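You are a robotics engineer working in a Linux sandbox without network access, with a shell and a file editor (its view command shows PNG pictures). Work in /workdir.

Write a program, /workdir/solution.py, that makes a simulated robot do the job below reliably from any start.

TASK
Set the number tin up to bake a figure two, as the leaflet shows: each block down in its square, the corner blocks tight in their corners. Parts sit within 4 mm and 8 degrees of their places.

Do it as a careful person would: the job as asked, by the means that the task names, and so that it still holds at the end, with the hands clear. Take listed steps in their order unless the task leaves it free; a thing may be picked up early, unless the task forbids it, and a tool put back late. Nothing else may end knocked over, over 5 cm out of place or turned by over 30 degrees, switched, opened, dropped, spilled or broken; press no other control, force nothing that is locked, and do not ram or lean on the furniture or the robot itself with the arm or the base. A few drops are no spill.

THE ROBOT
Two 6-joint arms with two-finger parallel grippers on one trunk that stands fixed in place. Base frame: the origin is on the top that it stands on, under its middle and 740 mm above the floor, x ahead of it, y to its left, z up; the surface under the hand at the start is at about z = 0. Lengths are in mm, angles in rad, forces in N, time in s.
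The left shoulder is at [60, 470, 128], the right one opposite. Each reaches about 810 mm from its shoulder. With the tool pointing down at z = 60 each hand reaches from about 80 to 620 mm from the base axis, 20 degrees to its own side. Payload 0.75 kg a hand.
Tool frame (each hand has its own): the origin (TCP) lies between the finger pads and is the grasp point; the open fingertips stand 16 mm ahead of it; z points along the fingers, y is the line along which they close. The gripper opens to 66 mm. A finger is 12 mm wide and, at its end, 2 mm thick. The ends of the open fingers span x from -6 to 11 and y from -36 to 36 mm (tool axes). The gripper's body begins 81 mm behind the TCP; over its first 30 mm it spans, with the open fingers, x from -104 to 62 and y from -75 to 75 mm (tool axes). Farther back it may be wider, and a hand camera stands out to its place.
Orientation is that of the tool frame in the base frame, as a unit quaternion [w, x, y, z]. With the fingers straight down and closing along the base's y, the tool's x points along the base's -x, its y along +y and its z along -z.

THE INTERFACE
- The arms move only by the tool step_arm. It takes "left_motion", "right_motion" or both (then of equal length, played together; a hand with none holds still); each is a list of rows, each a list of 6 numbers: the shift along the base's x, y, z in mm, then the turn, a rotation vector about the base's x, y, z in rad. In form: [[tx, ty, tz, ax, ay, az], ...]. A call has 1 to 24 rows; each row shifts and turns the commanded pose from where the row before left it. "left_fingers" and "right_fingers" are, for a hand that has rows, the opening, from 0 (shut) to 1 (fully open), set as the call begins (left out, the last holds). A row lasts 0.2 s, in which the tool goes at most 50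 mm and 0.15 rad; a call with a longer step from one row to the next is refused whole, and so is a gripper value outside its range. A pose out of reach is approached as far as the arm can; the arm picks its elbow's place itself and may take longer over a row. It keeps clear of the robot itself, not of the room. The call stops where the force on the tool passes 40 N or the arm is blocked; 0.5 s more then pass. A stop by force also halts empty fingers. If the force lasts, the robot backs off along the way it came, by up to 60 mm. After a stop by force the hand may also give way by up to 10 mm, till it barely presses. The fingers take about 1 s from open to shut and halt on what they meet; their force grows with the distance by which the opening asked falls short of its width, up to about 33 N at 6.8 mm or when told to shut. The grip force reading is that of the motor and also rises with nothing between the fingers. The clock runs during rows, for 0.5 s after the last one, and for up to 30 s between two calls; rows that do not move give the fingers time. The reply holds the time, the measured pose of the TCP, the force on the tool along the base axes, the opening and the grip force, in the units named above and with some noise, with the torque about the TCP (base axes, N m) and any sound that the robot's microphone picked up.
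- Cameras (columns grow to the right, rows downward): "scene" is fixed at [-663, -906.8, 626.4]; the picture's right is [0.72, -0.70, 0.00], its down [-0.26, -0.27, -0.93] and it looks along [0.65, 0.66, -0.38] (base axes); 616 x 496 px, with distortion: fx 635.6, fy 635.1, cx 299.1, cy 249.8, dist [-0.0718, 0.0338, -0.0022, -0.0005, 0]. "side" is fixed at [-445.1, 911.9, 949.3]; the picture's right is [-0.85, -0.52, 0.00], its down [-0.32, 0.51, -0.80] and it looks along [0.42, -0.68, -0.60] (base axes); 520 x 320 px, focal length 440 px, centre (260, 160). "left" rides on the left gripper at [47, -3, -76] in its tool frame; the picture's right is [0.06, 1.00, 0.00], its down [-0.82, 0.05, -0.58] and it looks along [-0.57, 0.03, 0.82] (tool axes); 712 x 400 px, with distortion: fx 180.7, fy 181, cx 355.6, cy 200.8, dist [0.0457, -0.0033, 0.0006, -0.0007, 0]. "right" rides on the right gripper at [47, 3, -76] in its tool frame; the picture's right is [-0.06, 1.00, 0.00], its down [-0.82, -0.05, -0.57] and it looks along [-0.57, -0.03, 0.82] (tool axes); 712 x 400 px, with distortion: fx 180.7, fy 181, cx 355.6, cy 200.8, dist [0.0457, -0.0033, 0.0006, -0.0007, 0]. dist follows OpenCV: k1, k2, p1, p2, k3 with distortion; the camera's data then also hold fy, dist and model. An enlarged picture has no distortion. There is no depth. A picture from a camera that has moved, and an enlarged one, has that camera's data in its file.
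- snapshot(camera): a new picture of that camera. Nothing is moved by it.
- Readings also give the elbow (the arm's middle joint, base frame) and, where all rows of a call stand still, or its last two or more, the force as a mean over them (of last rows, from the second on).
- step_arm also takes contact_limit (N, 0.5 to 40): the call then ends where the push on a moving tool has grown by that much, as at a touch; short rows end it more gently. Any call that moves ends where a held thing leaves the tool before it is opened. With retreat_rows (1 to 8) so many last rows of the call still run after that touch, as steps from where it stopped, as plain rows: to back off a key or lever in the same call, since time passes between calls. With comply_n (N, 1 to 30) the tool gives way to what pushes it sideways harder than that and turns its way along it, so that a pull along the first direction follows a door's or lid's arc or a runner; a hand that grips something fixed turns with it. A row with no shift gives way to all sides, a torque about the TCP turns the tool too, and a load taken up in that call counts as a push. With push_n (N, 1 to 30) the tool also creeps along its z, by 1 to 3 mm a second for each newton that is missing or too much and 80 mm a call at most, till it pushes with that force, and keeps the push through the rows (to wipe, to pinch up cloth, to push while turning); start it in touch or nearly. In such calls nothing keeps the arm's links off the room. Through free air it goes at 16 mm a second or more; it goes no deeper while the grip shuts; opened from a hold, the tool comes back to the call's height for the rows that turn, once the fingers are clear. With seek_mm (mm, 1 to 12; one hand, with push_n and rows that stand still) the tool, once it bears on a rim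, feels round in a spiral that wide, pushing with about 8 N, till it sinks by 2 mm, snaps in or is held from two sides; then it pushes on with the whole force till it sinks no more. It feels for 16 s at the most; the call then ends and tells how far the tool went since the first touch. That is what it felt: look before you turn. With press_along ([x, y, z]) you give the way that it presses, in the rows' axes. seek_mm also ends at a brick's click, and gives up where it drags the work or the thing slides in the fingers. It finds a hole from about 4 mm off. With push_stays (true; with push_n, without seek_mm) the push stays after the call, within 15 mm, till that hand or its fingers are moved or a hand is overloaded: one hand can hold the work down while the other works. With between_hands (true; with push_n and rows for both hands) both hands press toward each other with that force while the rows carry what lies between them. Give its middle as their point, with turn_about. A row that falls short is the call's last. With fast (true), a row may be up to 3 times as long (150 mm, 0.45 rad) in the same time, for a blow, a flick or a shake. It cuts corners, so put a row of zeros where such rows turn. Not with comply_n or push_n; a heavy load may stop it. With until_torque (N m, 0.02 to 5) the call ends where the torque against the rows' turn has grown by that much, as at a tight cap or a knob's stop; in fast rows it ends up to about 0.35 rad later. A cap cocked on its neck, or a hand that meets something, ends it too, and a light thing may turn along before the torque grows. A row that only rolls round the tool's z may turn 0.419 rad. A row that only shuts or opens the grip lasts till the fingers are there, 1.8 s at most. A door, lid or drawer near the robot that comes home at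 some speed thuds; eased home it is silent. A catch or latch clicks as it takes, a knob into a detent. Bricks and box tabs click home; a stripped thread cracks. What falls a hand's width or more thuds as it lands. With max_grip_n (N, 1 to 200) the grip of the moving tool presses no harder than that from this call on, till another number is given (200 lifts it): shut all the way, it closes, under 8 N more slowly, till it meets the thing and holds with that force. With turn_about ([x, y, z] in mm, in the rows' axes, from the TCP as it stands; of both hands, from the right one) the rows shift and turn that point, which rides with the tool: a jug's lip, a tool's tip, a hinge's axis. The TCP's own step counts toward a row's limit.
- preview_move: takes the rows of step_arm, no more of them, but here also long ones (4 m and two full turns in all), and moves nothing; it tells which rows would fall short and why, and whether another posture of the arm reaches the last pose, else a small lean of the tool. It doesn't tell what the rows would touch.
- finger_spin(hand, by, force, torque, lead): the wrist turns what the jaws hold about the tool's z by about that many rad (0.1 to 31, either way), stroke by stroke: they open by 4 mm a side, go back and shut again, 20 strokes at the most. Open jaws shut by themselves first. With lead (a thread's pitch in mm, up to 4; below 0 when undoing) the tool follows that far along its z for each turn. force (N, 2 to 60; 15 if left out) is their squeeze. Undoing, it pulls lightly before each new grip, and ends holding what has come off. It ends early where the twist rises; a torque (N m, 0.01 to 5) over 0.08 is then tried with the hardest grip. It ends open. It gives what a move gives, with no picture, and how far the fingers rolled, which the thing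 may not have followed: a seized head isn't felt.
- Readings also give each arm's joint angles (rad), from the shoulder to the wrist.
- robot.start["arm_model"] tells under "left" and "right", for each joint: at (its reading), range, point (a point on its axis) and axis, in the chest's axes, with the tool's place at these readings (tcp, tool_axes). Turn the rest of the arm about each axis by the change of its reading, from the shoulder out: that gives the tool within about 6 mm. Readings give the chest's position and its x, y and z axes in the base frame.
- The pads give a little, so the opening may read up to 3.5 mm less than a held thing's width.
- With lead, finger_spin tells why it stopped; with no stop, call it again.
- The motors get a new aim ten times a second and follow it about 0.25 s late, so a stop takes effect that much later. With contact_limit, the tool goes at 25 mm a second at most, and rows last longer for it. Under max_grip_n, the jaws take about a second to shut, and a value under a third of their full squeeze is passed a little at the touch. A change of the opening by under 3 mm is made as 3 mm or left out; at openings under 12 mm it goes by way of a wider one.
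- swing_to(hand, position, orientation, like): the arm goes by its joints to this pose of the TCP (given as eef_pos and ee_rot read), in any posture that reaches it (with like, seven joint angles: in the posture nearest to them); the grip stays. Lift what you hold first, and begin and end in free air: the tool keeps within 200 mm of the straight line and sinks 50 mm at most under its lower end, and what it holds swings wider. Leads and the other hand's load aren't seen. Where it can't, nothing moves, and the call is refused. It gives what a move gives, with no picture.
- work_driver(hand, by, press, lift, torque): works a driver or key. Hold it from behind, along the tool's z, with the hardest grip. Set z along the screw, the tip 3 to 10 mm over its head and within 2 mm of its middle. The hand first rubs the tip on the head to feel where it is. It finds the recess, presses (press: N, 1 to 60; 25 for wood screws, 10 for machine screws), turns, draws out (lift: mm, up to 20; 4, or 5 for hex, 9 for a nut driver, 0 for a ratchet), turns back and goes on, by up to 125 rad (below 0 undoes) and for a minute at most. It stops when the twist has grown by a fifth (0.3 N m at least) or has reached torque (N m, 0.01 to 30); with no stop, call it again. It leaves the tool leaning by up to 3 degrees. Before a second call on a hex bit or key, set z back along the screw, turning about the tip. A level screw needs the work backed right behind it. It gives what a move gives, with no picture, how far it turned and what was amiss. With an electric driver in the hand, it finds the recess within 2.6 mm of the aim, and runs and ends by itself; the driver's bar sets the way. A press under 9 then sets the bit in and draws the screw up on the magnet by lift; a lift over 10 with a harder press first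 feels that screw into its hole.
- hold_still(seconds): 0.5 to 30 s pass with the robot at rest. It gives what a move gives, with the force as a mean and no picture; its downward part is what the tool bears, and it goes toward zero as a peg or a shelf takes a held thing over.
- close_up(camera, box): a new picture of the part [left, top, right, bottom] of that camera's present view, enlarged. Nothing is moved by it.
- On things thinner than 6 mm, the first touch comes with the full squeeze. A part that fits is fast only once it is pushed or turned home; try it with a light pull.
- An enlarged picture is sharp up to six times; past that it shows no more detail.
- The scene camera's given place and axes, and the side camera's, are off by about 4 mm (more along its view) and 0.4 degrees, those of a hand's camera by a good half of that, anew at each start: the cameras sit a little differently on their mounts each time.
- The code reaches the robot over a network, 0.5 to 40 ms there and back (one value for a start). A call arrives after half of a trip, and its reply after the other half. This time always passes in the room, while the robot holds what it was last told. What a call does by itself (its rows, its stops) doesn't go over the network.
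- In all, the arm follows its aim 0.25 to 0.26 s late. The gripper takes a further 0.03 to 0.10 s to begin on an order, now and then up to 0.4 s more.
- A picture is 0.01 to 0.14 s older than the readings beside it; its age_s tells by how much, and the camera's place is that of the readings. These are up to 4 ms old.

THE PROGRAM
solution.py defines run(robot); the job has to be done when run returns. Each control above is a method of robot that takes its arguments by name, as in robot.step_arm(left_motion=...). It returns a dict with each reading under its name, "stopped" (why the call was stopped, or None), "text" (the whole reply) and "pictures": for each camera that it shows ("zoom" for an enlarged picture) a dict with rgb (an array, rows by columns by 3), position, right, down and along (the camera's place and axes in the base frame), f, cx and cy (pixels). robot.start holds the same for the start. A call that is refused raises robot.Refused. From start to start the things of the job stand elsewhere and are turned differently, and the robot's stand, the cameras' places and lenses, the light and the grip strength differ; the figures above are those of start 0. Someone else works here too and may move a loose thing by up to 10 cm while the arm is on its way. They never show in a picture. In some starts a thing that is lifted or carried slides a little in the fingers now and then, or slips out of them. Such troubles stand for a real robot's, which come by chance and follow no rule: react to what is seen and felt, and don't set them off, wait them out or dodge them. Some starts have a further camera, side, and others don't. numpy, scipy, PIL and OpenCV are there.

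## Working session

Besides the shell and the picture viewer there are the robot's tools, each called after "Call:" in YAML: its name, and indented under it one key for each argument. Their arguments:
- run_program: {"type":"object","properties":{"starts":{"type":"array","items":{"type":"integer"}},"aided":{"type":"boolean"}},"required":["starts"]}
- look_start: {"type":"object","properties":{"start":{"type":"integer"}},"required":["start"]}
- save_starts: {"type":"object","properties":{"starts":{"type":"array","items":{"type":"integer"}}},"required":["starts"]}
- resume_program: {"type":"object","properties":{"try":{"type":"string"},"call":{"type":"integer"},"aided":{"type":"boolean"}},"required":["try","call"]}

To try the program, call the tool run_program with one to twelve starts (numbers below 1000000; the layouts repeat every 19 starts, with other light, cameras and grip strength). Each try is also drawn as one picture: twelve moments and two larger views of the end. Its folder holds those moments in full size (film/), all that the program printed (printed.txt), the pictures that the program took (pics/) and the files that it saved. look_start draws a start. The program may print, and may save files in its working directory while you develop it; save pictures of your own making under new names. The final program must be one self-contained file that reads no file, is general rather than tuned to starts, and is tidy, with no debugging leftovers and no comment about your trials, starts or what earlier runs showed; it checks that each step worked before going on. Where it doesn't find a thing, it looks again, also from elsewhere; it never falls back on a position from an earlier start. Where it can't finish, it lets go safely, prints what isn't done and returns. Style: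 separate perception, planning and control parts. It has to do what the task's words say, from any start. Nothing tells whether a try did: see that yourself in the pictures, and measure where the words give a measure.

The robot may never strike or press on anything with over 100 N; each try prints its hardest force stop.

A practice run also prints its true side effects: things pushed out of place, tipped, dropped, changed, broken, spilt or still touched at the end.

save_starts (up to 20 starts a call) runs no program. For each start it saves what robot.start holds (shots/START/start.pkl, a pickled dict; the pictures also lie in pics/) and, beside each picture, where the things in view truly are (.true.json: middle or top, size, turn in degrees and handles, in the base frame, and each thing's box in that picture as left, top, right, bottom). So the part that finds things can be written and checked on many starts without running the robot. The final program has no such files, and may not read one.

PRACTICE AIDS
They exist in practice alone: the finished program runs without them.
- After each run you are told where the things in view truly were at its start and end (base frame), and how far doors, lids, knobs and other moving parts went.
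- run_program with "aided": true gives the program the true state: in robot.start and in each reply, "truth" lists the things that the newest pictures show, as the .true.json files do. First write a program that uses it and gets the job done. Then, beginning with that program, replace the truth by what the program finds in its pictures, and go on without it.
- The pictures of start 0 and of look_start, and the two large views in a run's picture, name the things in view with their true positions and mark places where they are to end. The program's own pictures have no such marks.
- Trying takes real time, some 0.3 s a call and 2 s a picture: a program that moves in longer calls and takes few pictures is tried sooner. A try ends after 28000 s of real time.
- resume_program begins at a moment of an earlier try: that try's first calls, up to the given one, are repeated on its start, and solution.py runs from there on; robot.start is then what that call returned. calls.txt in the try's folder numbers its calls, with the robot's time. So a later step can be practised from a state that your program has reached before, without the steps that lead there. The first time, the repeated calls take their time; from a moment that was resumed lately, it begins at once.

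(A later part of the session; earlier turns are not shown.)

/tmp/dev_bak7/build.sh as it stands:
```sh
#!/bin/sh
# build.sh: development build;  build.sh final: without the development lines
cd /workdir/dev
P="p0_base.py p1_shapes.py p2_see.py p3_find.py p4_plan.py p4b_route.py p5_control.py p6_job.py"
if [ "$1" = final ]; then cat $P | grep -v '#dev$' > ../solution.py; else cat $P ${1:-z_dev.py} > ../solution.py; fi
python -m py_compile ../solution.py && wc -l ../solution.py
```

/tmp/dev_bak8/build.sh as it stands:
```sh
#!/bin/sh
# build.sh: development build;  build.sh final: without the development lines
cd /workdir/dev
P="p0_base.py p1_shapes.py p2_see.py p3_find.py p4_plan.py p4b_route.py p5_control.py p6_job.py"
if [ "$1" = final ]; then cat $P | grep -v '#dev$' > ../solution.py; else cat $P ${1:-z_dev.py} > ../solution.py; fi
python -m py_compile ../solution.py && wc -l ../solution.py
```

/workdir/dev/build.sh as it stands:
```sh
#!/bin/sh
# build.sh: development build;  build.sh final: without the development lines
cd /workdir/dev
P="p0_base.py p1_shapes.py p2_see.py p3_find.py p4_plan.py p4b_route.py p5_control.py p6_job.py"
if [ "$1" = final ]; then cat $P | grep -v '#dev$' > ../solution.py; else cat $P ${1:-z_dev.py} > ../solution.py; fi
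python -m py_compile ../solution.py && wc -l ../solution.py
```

```bash
cd /workdir/dev && ./build.sh final; cmp /workdir/solution.py /tmp/final_v2.py && echo SAME; wc -l /workdir/solution.py; cat chk.py
```

```text
2374 ../solution.py
SAME
2374 /workdir/solution.py
import sys, numpy as np
SQ=[(52,52),(52,0),(-52,-52),(-52,0)]; CO=[(104,52,180),(104,-52,90),(0,52,180),(0,-52,0)]
def w(a,p): return (a+p/2)%p-p/2
for line in sys.stdin:
    if not line.strip(): continue
    name,rest=line.split(':')
    items=[[float(x) for x in s.split()] for s in rest.split(';')]
    tin=items[0]; yaw=w(tin[2]+90,180); c,s=np.cos(np.radians(yaw)),np.sin(np.radians(yaw))
    R=np.array([[c,s],[-s,c]]); worst=[0,0,0]; used=set()
    for k,b in enumerate(items[1:]):
        p=R@(np.array(b[:2])-tin[:2]); P=SQ if k<4 else CO
        d=[np.hypot(*(p-q[:2])) for q in P]; i=int(np.argmin(d)); used.add((k<4,i))
        a=abs(w(b[3]-yaw,90)) if k<4 else abs(w(b[3]-yaw-P[i][2],360))
        worst=np.maximum(worst,[d[i],a,abs(b[2]-37)])
    print(name,'places',len(used),'worst mm %.1f deg %.0f dz %.0f'%tuple(worst),'OK' if len(used)==8 and worst[0]<4 and worst[1]<8 and worst[2]<1 else 'FAIL')
```

Call:
run_program:
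  starts: [8012,8013,8014,8015,8016,8017,8018,8019,8020,8021,8022,8023]

```text
start 8012: the program ran to its end; ended at 485 s after 345 calls; force stops 0; side effects: none; picture: runs/034_start8012/film.png
truly, at the start (base frame, mm): number tin middle [325.0, 16.0, 25.0], turned -87.0 degrees; square tin block middle [253.0, 354.0, 41.0], turned -47.0 degrees; square tin block middle [270.0, 270.0, 41.0], turned 151.0 degrees; square tin block middle [389.0, 326.0, 41.0], turned 134.0 degrees; square tin block middle [424.0, 173.0, 41.0], turned 172.0 degrees; corner tin block middle [312.0, -204.0, 41.0], turned 164.0 degrees; corner tin block middle [270.0, -299.0, 41.0], turned 118.0 degrees; corner tin block middle [410.0, -108.0, 36.0], turned 86.0 degrees; corner tin block middle [423.0, -276.0, 41.0], turned 39.0 degrees; square block board middle [337.0, 257.0, 4.0], turned -91.0 degrees; corner block board middle [355.0, -228.0, 4.0], turned -95.0 degrees; number tin leaflet middle [587.0, 16.0, 133.0], turned -90.0 degrees
truly, at the end (base frame, mm): number tin middle [325.0, 16.0, 25.0], turned -87.0 degrees; square tin block middle [273.0, 14.0, 37.0], turned -88.0 degrees; square tin block middle [378.0, 20.0, 37.0], turned 3.0 degrees; square tin block middle [275.0, -39.0, 37.0], turned 3.0 degrees; square tin block middle [375.0, 71.0, 37.0], turned -88.0 degrees; corner tin block middle [427.0, 74.0, 37.0], turned -178.0 degrees; corner tin block middle [322.0, 68.0, 37.0], turned -177.0 degrees; corner tin block middle [432.0, -31.0, 37.0], turned 92.0 degrees; corner tin block middle [327.0, -36.0, 37.0], turned 3.0 degrees; square block board middle [337.0, 257.0, 4.0], turned -91.0 degrees; corner block board middle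 [355.0, -228.0, 4.0], turned -95.0 degrees
Trying again: the square has moved.
Trying again: the corner has moved.

start 8013: the program ran to its end; ended at 649 s after 437 calls; force stops 0; side effects: none; picture: runs/034_start8013/film.png
truly, at the start (base frame, mm): number tin middle [301.0, 26.0, 25.0], turned -86.0 degrees; square tin block middle [307.0, 298.0, 41.0], turned -16.0 degrees; square tin block middle [241.0, 210.0, 41.0], turned -52.0 degrees; square tin block middle [439.0, 324.0, 38.0], turned 160.0 degrees; square tin block middle [433.0, 199.0, 39.0], turned 104.0 degrees; corner tin block middle [285.0, -192.0, 41.0], turned -13.0 degrees; corner tin block middle [198.0, -353.0, 0.0], turned 149.0 degrees; corner tin block middle [475.0, -138.0, 25.0], turned 138.0 degrees; corner tin block middle [378.0, -253.0, 41.0], turned -175.0 degrees; corner block board middle [330.0, -205.0, 4.0], turned -90.0 degrees; square block board middle [323.0, 247.0, 4.0], turned -90.0 degrees; number tin leaflet middle [592.0, 58.0, 133.0], turned -88.0 degrees
truly, at the end (base frame, mm): number tin middle [301.0, 26.0, 25.0], turned -86.0 degrees; square tin block middle [253.0, -30.0, 37.0], turned -87.0 degrees; square tin block middle [349.0, 81.0, 37.0], turned 93.0 degrees; square tin block middle [354.0, 30.0, 37.0], turned -86.0 degrees; square tin block middle [250.0, 22.0, 37.0], turned -176.0 degrees; corner tin block middle [402.0, 85.0, 37.0], turned -176.0 degrees; corner tin block middle [305.0, -27.0, 37.0], turned 3.0 degrees; corner tin block middle [298.0, 78.0, 37.0], turned -176.0 degrees; corner tin block middle [409.0, -20.0, 37.0], turned 94.0 degrees; square block board middle [323.0, 247.0, 4.0], turned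 -90.0 degrees; corner block board middle [330.0, -205.0, 4.0], turned -90.0 degrees
Trying again: the corner has moved.

start 8014: the program ran to its end; ended at 374 s after 273 calls; force stops 0; side effects: none; picture: runs/034_start8014/film.png
truly, at the start (base frame, mm): number tin middle [271.0, -6.0, 25.0], turned 91.0 degrees; square tin block middle [251.0, 339.0, 41.0], turned -76.0 degrees; square tin block middle [271.0, 173.0, 41.0], turned 23.0 degrees; square tin block middle [336.0, 340.0, 41.0], turned -9.0 degrees; square tin block middle [378.0, 223.0, 41.0], turned -66.0 degrees; corner tin block middle [251.0, -209.0, 41.0], turned 13.0 degrees; corner tin block middle [159.0, -326.0, 33.0], turned 35.0 degrees; corner tin block middle [323.0, -158.0, 41.0], turned 96.0 degrees; corner tin block middle [377.0, -290.0, 41.0], turned -23.0 degrees; corner block board middle [276.0, -207.0, 4.0], turned -89.0 degrees; number tin leaflet middle [548.0, -21.0, 133.0], turned -91.0 degrees; square block board middle [280.0, 255.0, 4.0], turned -90.0 degrees
truly, at the end (base frame, mm): number tin middle [271.0, -6.0, 25.0], turned 91.0 degrees; square tin block middle [218.0, -6.0, 37.0], turned -179.0 degrees; square tin block middle [220.0, -59.0, 37.0], turned -89.0 degrees; square tin block middle [322.0, -5.0, 37.0], turned -179.0 degrees; square tin block middle [322.0, 47.0, 37.0], turned -89.0 degrees; corner tin block middle [377.0, -56.0, 37.0], turned 91.0 degrees; corner tin block middle [271.0, -59.0, 37.0], turned 1.0 degrees; corner tin block middle [375.0, 48.0, 37.0], turned -178.0 degrees; corner tin block middle [270.0, 47.0, 37.0], turned -178.0 degrees; square block board middle [280.0, 255.0, 4.0], turned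 -90.0 degrees; corner block board middle [276.0, -207.0, 4.0], turned -89.0 degrees

start 8015: the program ran to its end; ended at 439 s after 294 calls; force stops 0; side effects: none; picture: runs/034_start8015/film.png
truly, at the start (base frame, mm): number tin middle [317.0, 18.0, 25.0], turned -92.0 degrees; square tin block middle [280.0, 259.0, 41.0], turned -156.0 degrees; square tin block middle [260.0, 171.0, 40.0], turned 151.0 degrees; square tin block middle [400.0, 330.0, 41.0], turned 97.0 degrees; square tin block middle [392.0, 213.0, 41.0], turned -168.0 degrees; corner tin block middle [243.0, -137.0, 41.0], turned -139.0 degrees; corner tin block middle [198.0, -346.0, 33.0], turned -148.0 degrees; corner tin block middle [341.0, -146.0, 41.0], turned 99.0 degrees; corner tin block middle [383.0, -278.0, 41.0], turned 8.0 degrees; corner block board middle [297.0, -197.0, 4.0], turned -86.0 degrees; square block board middle [328.0, 292.0, 4.0], turned -68.0 degrees; number tin leaflet middle [582.0, 92.0, 133.0], turned -88.0 degrees
truly, at the end (base frame, mm): number tin middle [317.0, 18.0, 25.0], turned -92.0 degrees; square tin block middle [266.0, 20.0, 37.0], turned 179.0 degrees; square tin block middle [368.0, 17.0, 37.0], turned -92.0 degrees; square tin block middle [264.0, -32.0, 37.0], turned -92.0 degrees; square tin block middle [371.0, 68.0, 37.0], turned -3.0 degrees; corner tin block middle [423.0, 66.0, 37.0], turned 179.0 degrees; corner tin block middle [419.0, -38.0, 37.0], turned 87.0 degrees; corner tin block middle [320.0, 71.0, 37.0], turned 178.0 degrees; corner tin block middle [315.0, -34.0, 37.0], turned -1.0 degrees; square block board middle [328.0, 292.0, 4.0], turned -68.0 degrees; corner block board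 middle [297.0, -197.0, 4.0], turned -86.0 degrees

start 8016: the program ran to its end; ended at 395 s after 270 calls; force stops 0; side effects: none; picture: runs/034_start8016/film.png
truly, at the start (base frame, mm): number tin middle [316.0, -25.0, 25.0], turned -84.0 degrees; square tin block middle [233.0, 317.0, 39.0], turned -175.0 degrees; square tin block middle [236.0, 148.0, 41.0], turned 178.0 degrees; square tin block middle [388.0, 320.0, 38.0], turned 123.0 degrees; square tin block middle [349.0, 204.0, 41.0], turned -115.0 degrees; corner tin block middle [253.0, -182.0, 37.0], turned -139.0 degrees; corner tin block middle [287.0, -384.0, 41.0], turned -100.0 degrees; corner tin block middle [335.0, -316.0, 41.0], turned -69.0 degrees; corner tin block middle [446.0, -351.0, 41.0], turned -58.0 degrees; square block board middle [330.0, 205.0, 4.0], turned -90.0 degrees; number tin leaflet middle [584.0, -53.0, 133.0], turned -92.0 degrees; corner block board middle [338.0, -273.0, 4.0], turned -73.0 degrees
truly, at the end (base frame, mm): number tin middle [316.0, -25.0, 25.0], turned -84.0 degrees; square tin block middle [368.0, -19.0, 37.0], turned 6.0 degrees; square tin block middle [270.0, -82.0, 37.0], turned -173.0 degrees; square tin block middle [362.0, 33.0, 37.0], turned -84.0 degrees; square tin block middle [264.0, -31.0, 37.0], turned -174.0 degrees; corner tin block middle [415.0, 39.0, 37.0], turned -174.0 degrees; corner tin block middle [311.0, 28.0, 37.0], turned -174.0 degrees; corner tin block middle [426.0, -65.0, 37.0], turned 96.0 degrees; corner tin block middle [321.0, -77.0, 37.0], turned 7.0 degrees; corner block board middle [338.0, -273.0, 4.0], turned -73.0 degrees; square block board middle [330.0, 205.0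, 4.0], turned -90.0 degrees

start 8017: the program ran to its end; ended at 384 s after 267 calls; force stops 0; side effects: none; picture: runs/034_start8017/film.png
truly, at the start (base frame, mm): number tin middle [325.0, -46.0, 25.0], turned -86.0 degrees; square tin block middle [290.0, 320.0, 38.0], turned -108.0 degrees; square tin block middle [269.0, 97.0, 40.0], turned -55.0 degrees; square tin block middle [379.0, 211.0, 41.0], turned 115.0 degrees; square tin block middle [376.0, 134.0, 41.0], turned -93.0 degrees; corner tin block middle [260.0, -230.0, 41.0], turned 99.0 degrees; corner tin block middle [219.0, -381.0, 33.0], turned -11.0 degrees; corner tin block middle [385.0, -226.0, 41.0], turned 106.0 degrees; corner tin block middle [442.0, -330.0, 41.0], turned -64.0 degrees; corner block board middle [347.0, -282.0, 4.0], turned -79.0 degrees; square block board middle [330.0, 205.0, 4.0], turned -90.0 degrees; number tin leaflet middle [594.0, -72.0, 133.0], turned -89.0 degrees
truly, at the end (base frame, mm): number tin middle [325.0, -46.0, 25.0], turned -86.0 degrees; square tin block middle [376.0, -41.0, 37.0], turned 4.0 degrees; square tin block middle [373.0, 10.0, 37.0], turned 4.0 degrees; square tin block middle [277.0, -102.0, 37.0], turned 4.0 degrees; square tin block middle [273.0, -51.0, 37.0], turned -176.0 degrees; corner tin block middle [432.0, -91.0, 37.0], turned 94.0 degrees; corner tin block middle [329.0, -99.0, 37.0], turned 5.0 degrees; corner tin block middle [425.0, 14.0, 37.0], turned -176.0 degrees; corner tin block middle [322.0, 7.0, 37.0], turned -176.0 degrees; corner block board middle [347.0, -282.0, 4.0], turned -79.0 degrees; square block board middle [330.0, 205.0, 4.0], turned -90.0 degrees
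Trying again: the corner is no longer where it was.

start 8018: the program ran to its end; ended at 565 s after 368 calls; force stops 0; side effects: none; picture: runs/034_start8018/film.png
truly, at the start (base frame, mm): number tin middle [273.0, 36.0, 25.0], turned -88.0 degrees; square tin block middle [285.0, 339.0, 41.0], turned -168.0 degrees; square tin block middle [167.0, 225.0, 37.0], turned 2.0 degrees; square tin block middle [369.0, 359.0, 41.0], turned 12.0 degrees; square tin block middle [261.0, 237.0, 41.0], turned 22.0 degrees; corner tin block middle [296.0, -211.0, 41.0], turned 158.0 degrees; corner tin block middle [23.0, -262.0, 33.0], turned -135.0 degrees; corner tin block middle [360.0, -81.0, 4.0], turned 12.0 degrees; corner tin block middle [400.0, -296.0, 41.0], turned -25.0 degrees; corner block board middle [336.0, -215.0, 4.0], turned -91.0 degrees; square block board middle [282.0, 263.0, 4.0], turned -88.0 degrees; number tin leaflet middle [550.0, 4.0, 133.0], turned -90.0 degrees
truly, at the end (base frame, mm): number tin middle [273.0, 36.0, 25.0], turned -88.0 degrees; square tin block middle [223.0, -18.0, 37.0], turned -178.0 degrees; square tin block middle [221.0, 35.0, 37.0], turned 92.0 degrees; square tin block middle [325.0, 38.0, 37.0], turned -179.0 degrees; square tin block middle [323.0, 90.0, 37.0], turned -178.0 degrees; corner tin block middle [272.0, 89.0, 37.0], turned -178.0 degrees; corner tin block middle [379.0, -13.0, 37.0], turned 91.0 degrees; corner tin block middle [274.0, -16.0, 37.0], turned 2.0 degrees; corner tin block middle [377.0, 92.0, 37.0], turned -178.0 degrees; square block board middle [282.0, 263.0, 4.0], turned -88.0 degrees; corner block board middle [336.0, -215.0, 4.0], turned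 -91.0 degrees
Trying again: the corner has moved.
Trying again: a move was stopped: stopped in row 6 (right hand): the held thing left the tool; the commanded pose is now the measured one.

start 8019: the program ran to its end; ended at 505 s after 339 calls; force stops 0; side effects: none; picture: runs/034_start8019/film.png
truly, at the start (base frame, mm): number tin middle [281.0, 73.0, 25.0], turned 84.0 degrees; square tin block middle [217.0, 396.0, 39.0], turned 40.0 degrees; square tin block middle [282.0, 257.0, 41.0], turned -97.0 degrees; square tin block middle [321.0, 362.0, 41.0], turned 103.0 degrees; square tin block middle [355.0, 281.0, 41.0], turned 6.0 degrees; corner tin block middle [224.0, -106.0, 38.0], turned -146.0 degrees; corner tin block middle [133.0, -275.0, 33.0], turned 163.0 degrees; corner tin block middle [430.0, -145.0, 41.0], turned 82.0 degrees; corner tin block middle [429.0, -296.0, 25.0], turned -19.0 degrees; corner block board middle [350.0, -153.0, 4.0], turned -81.0 degrees; square block board middle [330.0, 305.0, 4.0], turned -90.0 degrees; number tin leaflet middle [599.0, 128.0, 133.0], turned -92.0 degrees
truly, at the end (base frame, mm): number tin middle [281.0, 73.0, 25.0], turned 84.0 degrees; square tin block middle [230.0, 78.0, 37.0], turned -97.0 degrees; square tin block middle [224.0, 27.0, 37.0], turned 174.0 degrees; square tin block middle [333.0, 68.0, 37.0], turned 174.0 degrees; square tin block middle [338.0, 120.0, 37.0], turned -6.0 degrees; corner tin block middle [391.0, 113.0, 37.0], turned 175.0 degrees; corner tin block middle [287.0, 124.0, 37.0], turned 173.0 degrees; corner tin block middle [378.0, 10.0, 37.0], turned 84.0 degrees; corner tin block middle [277.0, 21.0, 37.0], turned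 -6.0 degrees; square block board middle [330.0, 305.0, 4.0], turned -90.0 degrees; corner block board middle [350.0, -153.0, 4.0], turned -81.0 degrees
Trying again: the block met something on its way into the tin.

start 8020: the program ran to its end; ended at 596 s after 393 calls; force stops 0; side effects: none; picture: runs/034_start8020/film.png
truly, at the start (base frame, mm): number tin middle [257.0, 63.0, 25.0], turned -93.0 degrees; square tin block middle [229.0, 398.0, 41.0], turned -126.0 degrees; square tin block middle [196.0, 241.0, 41.0], turned -69.0 degrees; square tin block middle [339.0, 414.0, 41.0], turned 115.0 degrees; square tin block middle [313.0, 225.0, 41.0], turned 71.0 degrees; corner tin block middle [287.0, -116.0, 41.0], turned 51.0 degrees; corner tin block middle [212.0, -243.0, 41.0], turned 172.0 degrees; corner tin block middle [412.0, -105.0, 0.0], turned -72.0 degrees; corner tin block middle [351.0, -267.0, 41.0], turned -111.0 degrees; number tin leaflet middle [557.0, 86.0, 133.0], turned -90.0 degrees; square block board middle [282.0, 321.0, 4.0], turned -88.0 degrees; corner block board middle [274.0, -169.0, 4.0], turned -85.0 degrees
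truly, at the end (base frame, mm): number tin middle [257.0, 63.0, 25.0], turned -93.0 degrees; square tin block middle [206.0, 65.0, 37.0], turned 177.0 degrees; square tin block middle [309.0, 60.0, 37.0], turned -3.0 degrees; square tin block middle [311.0, 113.0, 37.0], turned -92.0 degrees; square tin block middle [203.0, 13.0, 37.0], turned -93.0 degrees; corner tin block middle [364.0, 111.0, 37.0], turned 177.0 degrees; corner tin block middle [259.0, 115.0, 37.0], turned 178.0 degrees; corner tin block middle [255.0, 10.0, 37.0], turned -3.0 degrees; corner tin block middle [359.0, 5.0, 37.0], turned 87.0 degrees; square block board middle [282.0, 321.0, 4.0], turned -88.0 degrees; corner block board middle [274.0, -169.0, 4.0], turned -85.0 degrees
Trying again: a move was stopped: stopped in row 8 (left hand): the held thing left the tool; the commanded pose is now the measured one.

start 8021: the program ran to its end; ended at 667 s after 418 calls; force stops 0; side effects: none; picture: runs/034_start8021/film.png
truly, at the start (base frame, mm): number tin middle [325.0, 75.0, 25.0], turned -90.0 degrees; square tin block middle [235.0, 390.0, 41.0], turned 7.0 degrees; square tin block middle [280.0, 207.0, 41.0], turned -180.0 degrees; square tin block middle [333.0, 327.0, 41.0], turned 91.0 degrees; square tin block middle [438.0, 326.0, 40.0], turned 52.0 degrees; corner tin block middle [282.0, -107.0, 41.0], turned -90.0 degrees; corner tin block middle [238.0, -295.0, 33.0], turned -48.0 degrees; corner tin block middle [378.0, -107.0, 41.0], turned 95.0 degrees; corner tin block middle [378.0, -203.0, 41.0], turned -175.0 degrees; square block board middle [330.0, 305.0, 4.0], turned -90.0 degrees; corner block board middle [330.0, -155.0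, 4.0], turned -90.0 degrees; number tin leaflet middle [598.0, 71.0, 133.0], turned -92.0 degrees
truly, at the end (base frame, mm): number tin middle [325.0, 75.0, 25.0], turned -90.0 degrees; square tin block middle [272.0, 74.0, 37.0], turned 0.0 degrees; square tin block middle [376.0, 75.0, 37.0], turned 0.0 degrees; square tin block middle [377.0, 128.0, 37.0], turned 90.0 degrees; square tin block middle [273.0, 23.0, 37.0], turned 0.0 degrees; corner tin block middle [324.0, 23.0, 37.0], turned 1.0 degrees; corner tin block middle [429.0, 23.0, 37.0], turned 89.0 degrees; corner tin block middle [430.0, 126.0, 37.0], turned 179.0 degrees; corner tin block middle [326.0, 128.0, 37.0], turned 180.0 degrees; square block board middle [330.0, 305.0, 4.0], turned -90.0 degrees; corner block board middle [330.0, -154.0, 4.0], turned -90.0 degrees
Trying again: a move was stopped: stopped in row 8 (left hand): the held thing left the tool; the commanded pose is now the measured one.
Trying again: the corner is no longer where it was.
Trying again: the corner is no longer where it was.
Trying again: a move was stopped: stopped in row 13 (right hand): the held thing left the tool; the commanded pose is now the measured one.

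start 8022: the program ran to its end; ended at 427 s after 294 calls; force stops 0; side effects: none; picture: runs/034_start8022/film.png
truly, at the start (base frame, mm): number tin middle [330.0, 95.0, 25.0], turned -88.0 degrees; square tin block middle [313.0, 314.0, 41.0], turned 166.0 degrees; square tin block middle [311.0, 238.0, 41.0], turned 88.0 degrees; square tin block middle [444.0, 394.0, 38.0], turned -103.0 degrees; square tin block middle [386.0, 271.0, 41.0], turned -176.0 degrees; corner tin block middle [304.0, -49.0, 41.0], turned 88.0 degrees; corner tin block middle [258.0, -233.0, 41.0], turned 130.0 degrees; corner tin block middle [412.0, -107.0, 41.0], turned -59.0 degrees; corner tin block middle [417.0, -233.0, 41.0], turned -98.0 degrees; corner block board middle [330.0, -155.0, 4.0], turned -90.0 degrees; square block board middle [330.0, 305.0, 4.0], turned -90.0 degrees; number tin leaflet middle [595.0, 109.0, 133.0], turned -91.0 degrees
truly, at the end (base frame, mm): number tin middle [330.0, 95.0, 25.0], turned -88.0 degrees; square tin block middle [380.0, 149.0, 37.0], turned 2.0 degrees; square tin block middle [280.0, 41.0, 37.0], turned -88.0 degrees; square tin block middle [278.0, 92.0, 37.0], turned 92.0 degrees; square tin block middle [383.0, 97.0, 37.0], turned 2.0 degrees; corner tin block middle [433.0, 149.0, 37.0], turned -179.0 degrees; corner tin block middle [437.0, 45.0, 37.0], turned 92.0 degrees; corner tin block middle [328.0, 147.0, 37.0], turned -178.0 degrees; corner tin block middle [332.0, 42.0, 37.0], turned 3.0 degrees; square block board middle [330.0, 305.0, 4.0], turned -90.0 degrees; corner block board middle [330.0, -155.0, 4.0], turned -90.0 degrees

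start 8023: the program ran to its end; ended at 634 s after 418 calls; force stops 0; side effects: none; picture: runs/034_start8023/film.png
truly, at the start (base frame, mm): number tin middle [273.0, 38.0, 25.0], turned 88.0 degrees; square tin block middle [269.0, 345.0, 41.0], turned 44.0 degrees; square tin block middle [177.0, 184.0, 41.0], turned 61.0 degrees; square tin block middle [396.0, 277.0, 38.0], turned -85.0 degrees; square tin block middle [387.0, 185.0, 39.0], turned -158.0 degrees; corner tin block middle [282.0, -96.0, 41.0], turned -21.0 degrees; corner tin block middle [153.0, -329.0, 0.0], turned 119.0 degrees; corner tin block middle [423.0, -152.0, 27.0], turned 159.0 degrees; corner tin block middle [351.0, -215.0, 41.0], turned 20.0 degrees; corner block board middle [279.0, -199.0, 4.0], turned -88.0 degrees; number tin leaflet middle [539.0, 16.0, 133.0], turned -86.0 degrees; square block board middle [279.0, 252.0, 4.0], turned -92.0 degrees
truly, at the end (base frame, mm): number tin middle [273.0, 38.0, 25.0], turned 88.0 degrees; square tin block middle [327.0, 89.0, 37.0], turned -1.0 degrees; square tin block middle [324.0, 37.0, 37.0], turned -92.0 degrees; square tin block middle [219.0, -13.0, 37.0], turned 88.0 degrees; square tin block middle [222.0, 39.0, 37.0], turned 89.0 degrees; corner tin block middle [378.0, 86.0, 37.0], turned 177.0 degrees; corner tin block middle [270.0, -15.0, 37.0], turned -2.0 degrees; corner tin block middle [276.0, 91.0, 37.0], turned 178.0 degrees; corner tin block middle [376.0, -18.0, 37.0], turned 88.0 degrees; square block board middle [279.0, 252.0, 4.0], turned -92.0 degrees; corner block board middle [279.0, -199.0, 4.0], turned -88.0 degrees
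Trying again: the corner has moved.
```

```bash
cd /workdir && python dev/chk.py <<'EOF'
8012: 325 16 -87; 273 14 37 -88; 378 20 37 3; 275 -39 37 3; 375 71 37 -88; 427 74 37 -178; 322 68 37 -177; 432 -31 37 92; 327 -36 37 3
8013: 301 26 -86; 253 -30 37 -87; 349 81 37 93; 354 30 37 -86; 250 22 37 -176; 402 85 37 -176; 305 -27 37 3; 298 78 37 -176; 409 -20 37 94
8014: 271 -6 91; 218 -6 37 -179; 220 -59 37 -89; 322 -5 37 -179; 322 47 37 -89; 377 -56 37 91; 271 -59 37 1; 375 48 37 -178; 270 47 37 -178
8015: 317 18 -92; 266 20 37 179; 368 17 37 -92; 264 -32 37 -92; 371 68 37 -3; 423 66 37 179; 419 -38 37 87; 320 71 37 178; 315 -34 37 -1
8016: 316 -25 -84; 368 -19 37 6; 270 -82 37 -173; 362 33 37 -84; 264 -31 37 -174; 415 39 37 -174; 311 28 37 -174; 426 -65 37 96; 321 -77 37 7
8017: 325 -46 -86; 376 -41 37 4; 373 10 37 4; 277 -102 37 4; 273 -51 37 -176; 432 -91 37 94; 329 -99 37 5; 425 14 37 -176; 322 7 37 -176
8018: 273 36 -88; 223 -18 37 -178; 221 35 37 92; 325 38 37 -179; 323 90 37 -178; 272 89 37 -178; 379 -13 37 91; 274 -16 37 2; 377 92 37 -178
8019: 281 73 84; 230 78 37 -97; 224 27 37 174; 333 68 37 174; 338 120 37 -6; 391 113 37 175; 287 124 37 173; 378 10 37 84; 277 21 37 -6
8020: 257 63 -93; 206 65 37 177; 309 60 37 -3; 311 113 37 -92; 203 13 37 -93; 364 111 37 177; 259 115 37 178; 255 10 37 -3; 359 5 37 87
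8021: 325 75 -90; 272 74 37 0; 376 75 37 0; 377 128 37 90; 273 23 37 0; 324 23 37 1; 429 23 37 89; 430 126 37 179; 326 128 37 180
8022: 330 95 -88; 380 149 37 2; 280 41 37 -88; 278 92 37 92; 383 97 37 2; 433 149 37 -179; 437 45 37 92; 328 147 37 -178; 332 42 37 3
8023: 273 38 88; 327 89 37 -1; 324 37 37 -92; 219 -13 37 88; 222 39 37 89; 378 86 37 177; 270 -15 37 -2; 276 91 37 178; 376 -18 37 88
EOF
cmp /workdir/solution.py /tmp/final_v2.py && echo SAME
cat runs/032_start80*/printed.txt runs/034_start80*/printed.txt | cut -c1-110 | sort | uniq -c | sort -rn
grep -c "left the tool" runs/032_start80*/printed.txt runs/034_start80*/printed.txt | grep -v ':0'
grep -n "print(\|truth\|pickle\|open(" solution.py
```

```text
8012 places 8 worst mm 1.7 deg 1 dz 0 OK
8013 places 8 worst mm 1.5 deg 1 dz 0 OK
8014 places 8 worst mm 1.4 deg 1 dz 0 OK
8015 places 8 worst mm 1.6 deg 1 dz 0 OK
8016 places 8 worst mm 1.7 deg 1 dz 0 OK
8017 places 8 worst mm 1.6 deg 1 dz 0 OK
8018 places 8 worst mm 1.9 deg 1 dz 0 OK
8019 places 8 worst mm 1.5 deg 1 dz 0 OK
8020 places 8 worst mm 1.6 deg 1 dz 0 OK
8021 places 8 worst mm 1.4 deg 1 dz 0 OK
8022 places 8 worst mm 2.1 deg 1 dz 0 OK
8023 places 8 worst mm 1.6 deg 1 dz 0 OK
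SAME
      5 Trying again: the corner has moved.
      4 Trying again: the corner is no longer where it was.
      2 Trying again: the tin is not where it was.
      2 Trying again: the square has moved.
      2 Trying again: the block met something on its way into the tin.
      2 Trying again: a move was stopped: stopped in row 8 (left hand): the held thing left the tool; the commanded po
      1 Trying again: the top left corner does not sit right.
      1 Trying again: a move was stopped: stopped in row 8 (right hand): the held thing left the tool; the commanded p
      1 Trying again: a move was stopped: stopped in row 6 (right hand): the held thing left the tool; the commanded p
      1 Trying again: a move was stopped: stopped in row 13 (right hand): the held thing left the tool; the commanded 
runs/032_start8002/printed.txt:1
runs/034_start8018/printed.txt:1
runs/034_start8020/printed.txt:1
runs/034_start8021/printed.txt:2
2352:                    print(f"While clearing away: {trouble}.")
2364:                print(f"Trying again: {trouble}.")
2370:            print("Not done:", ", ".join(empty) or "the last look at the tin")
```

View /workdir/runs/034_start8021/film.png

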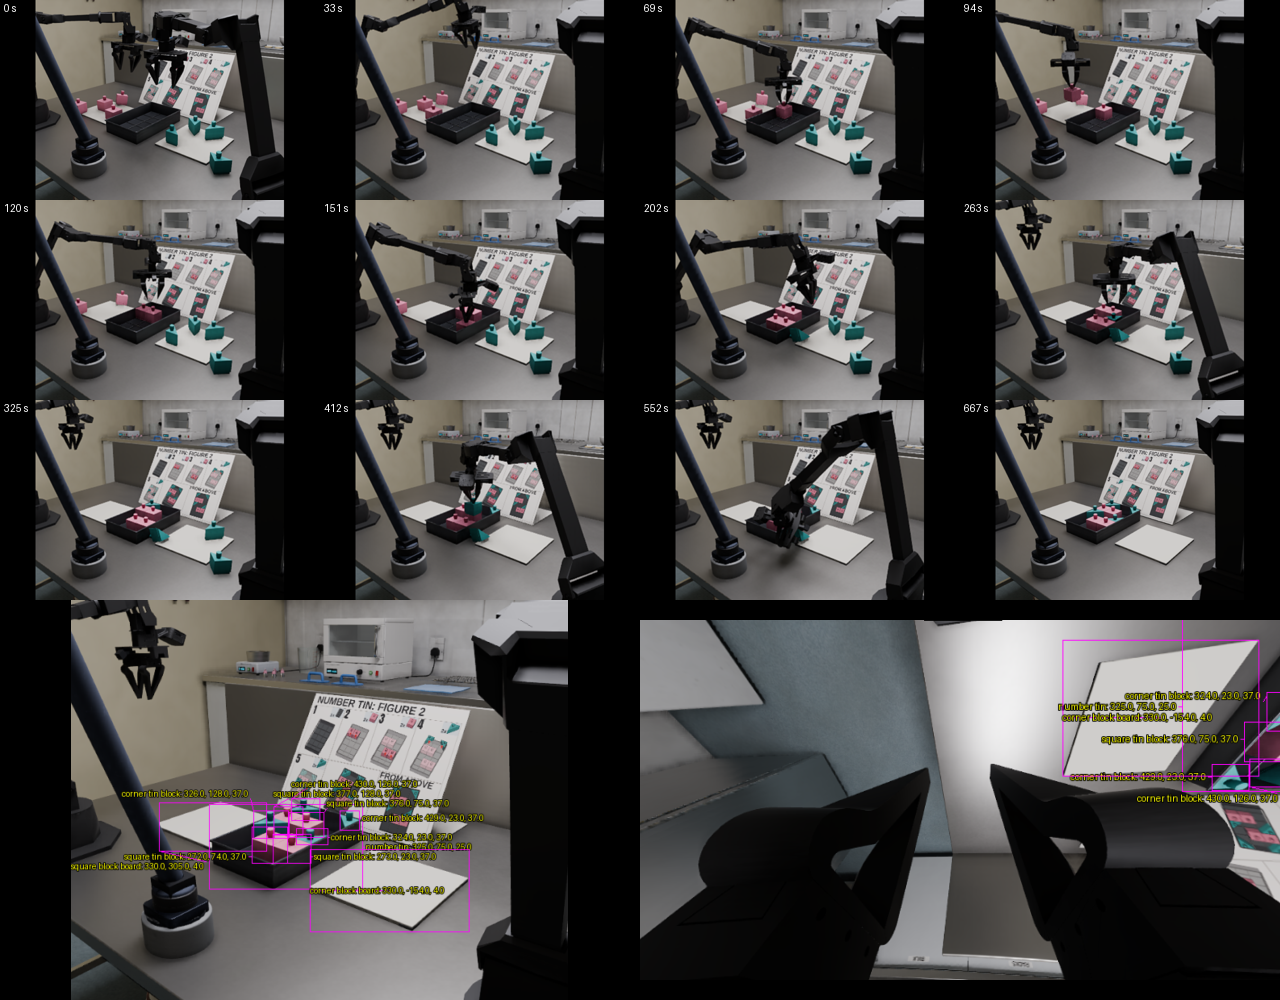

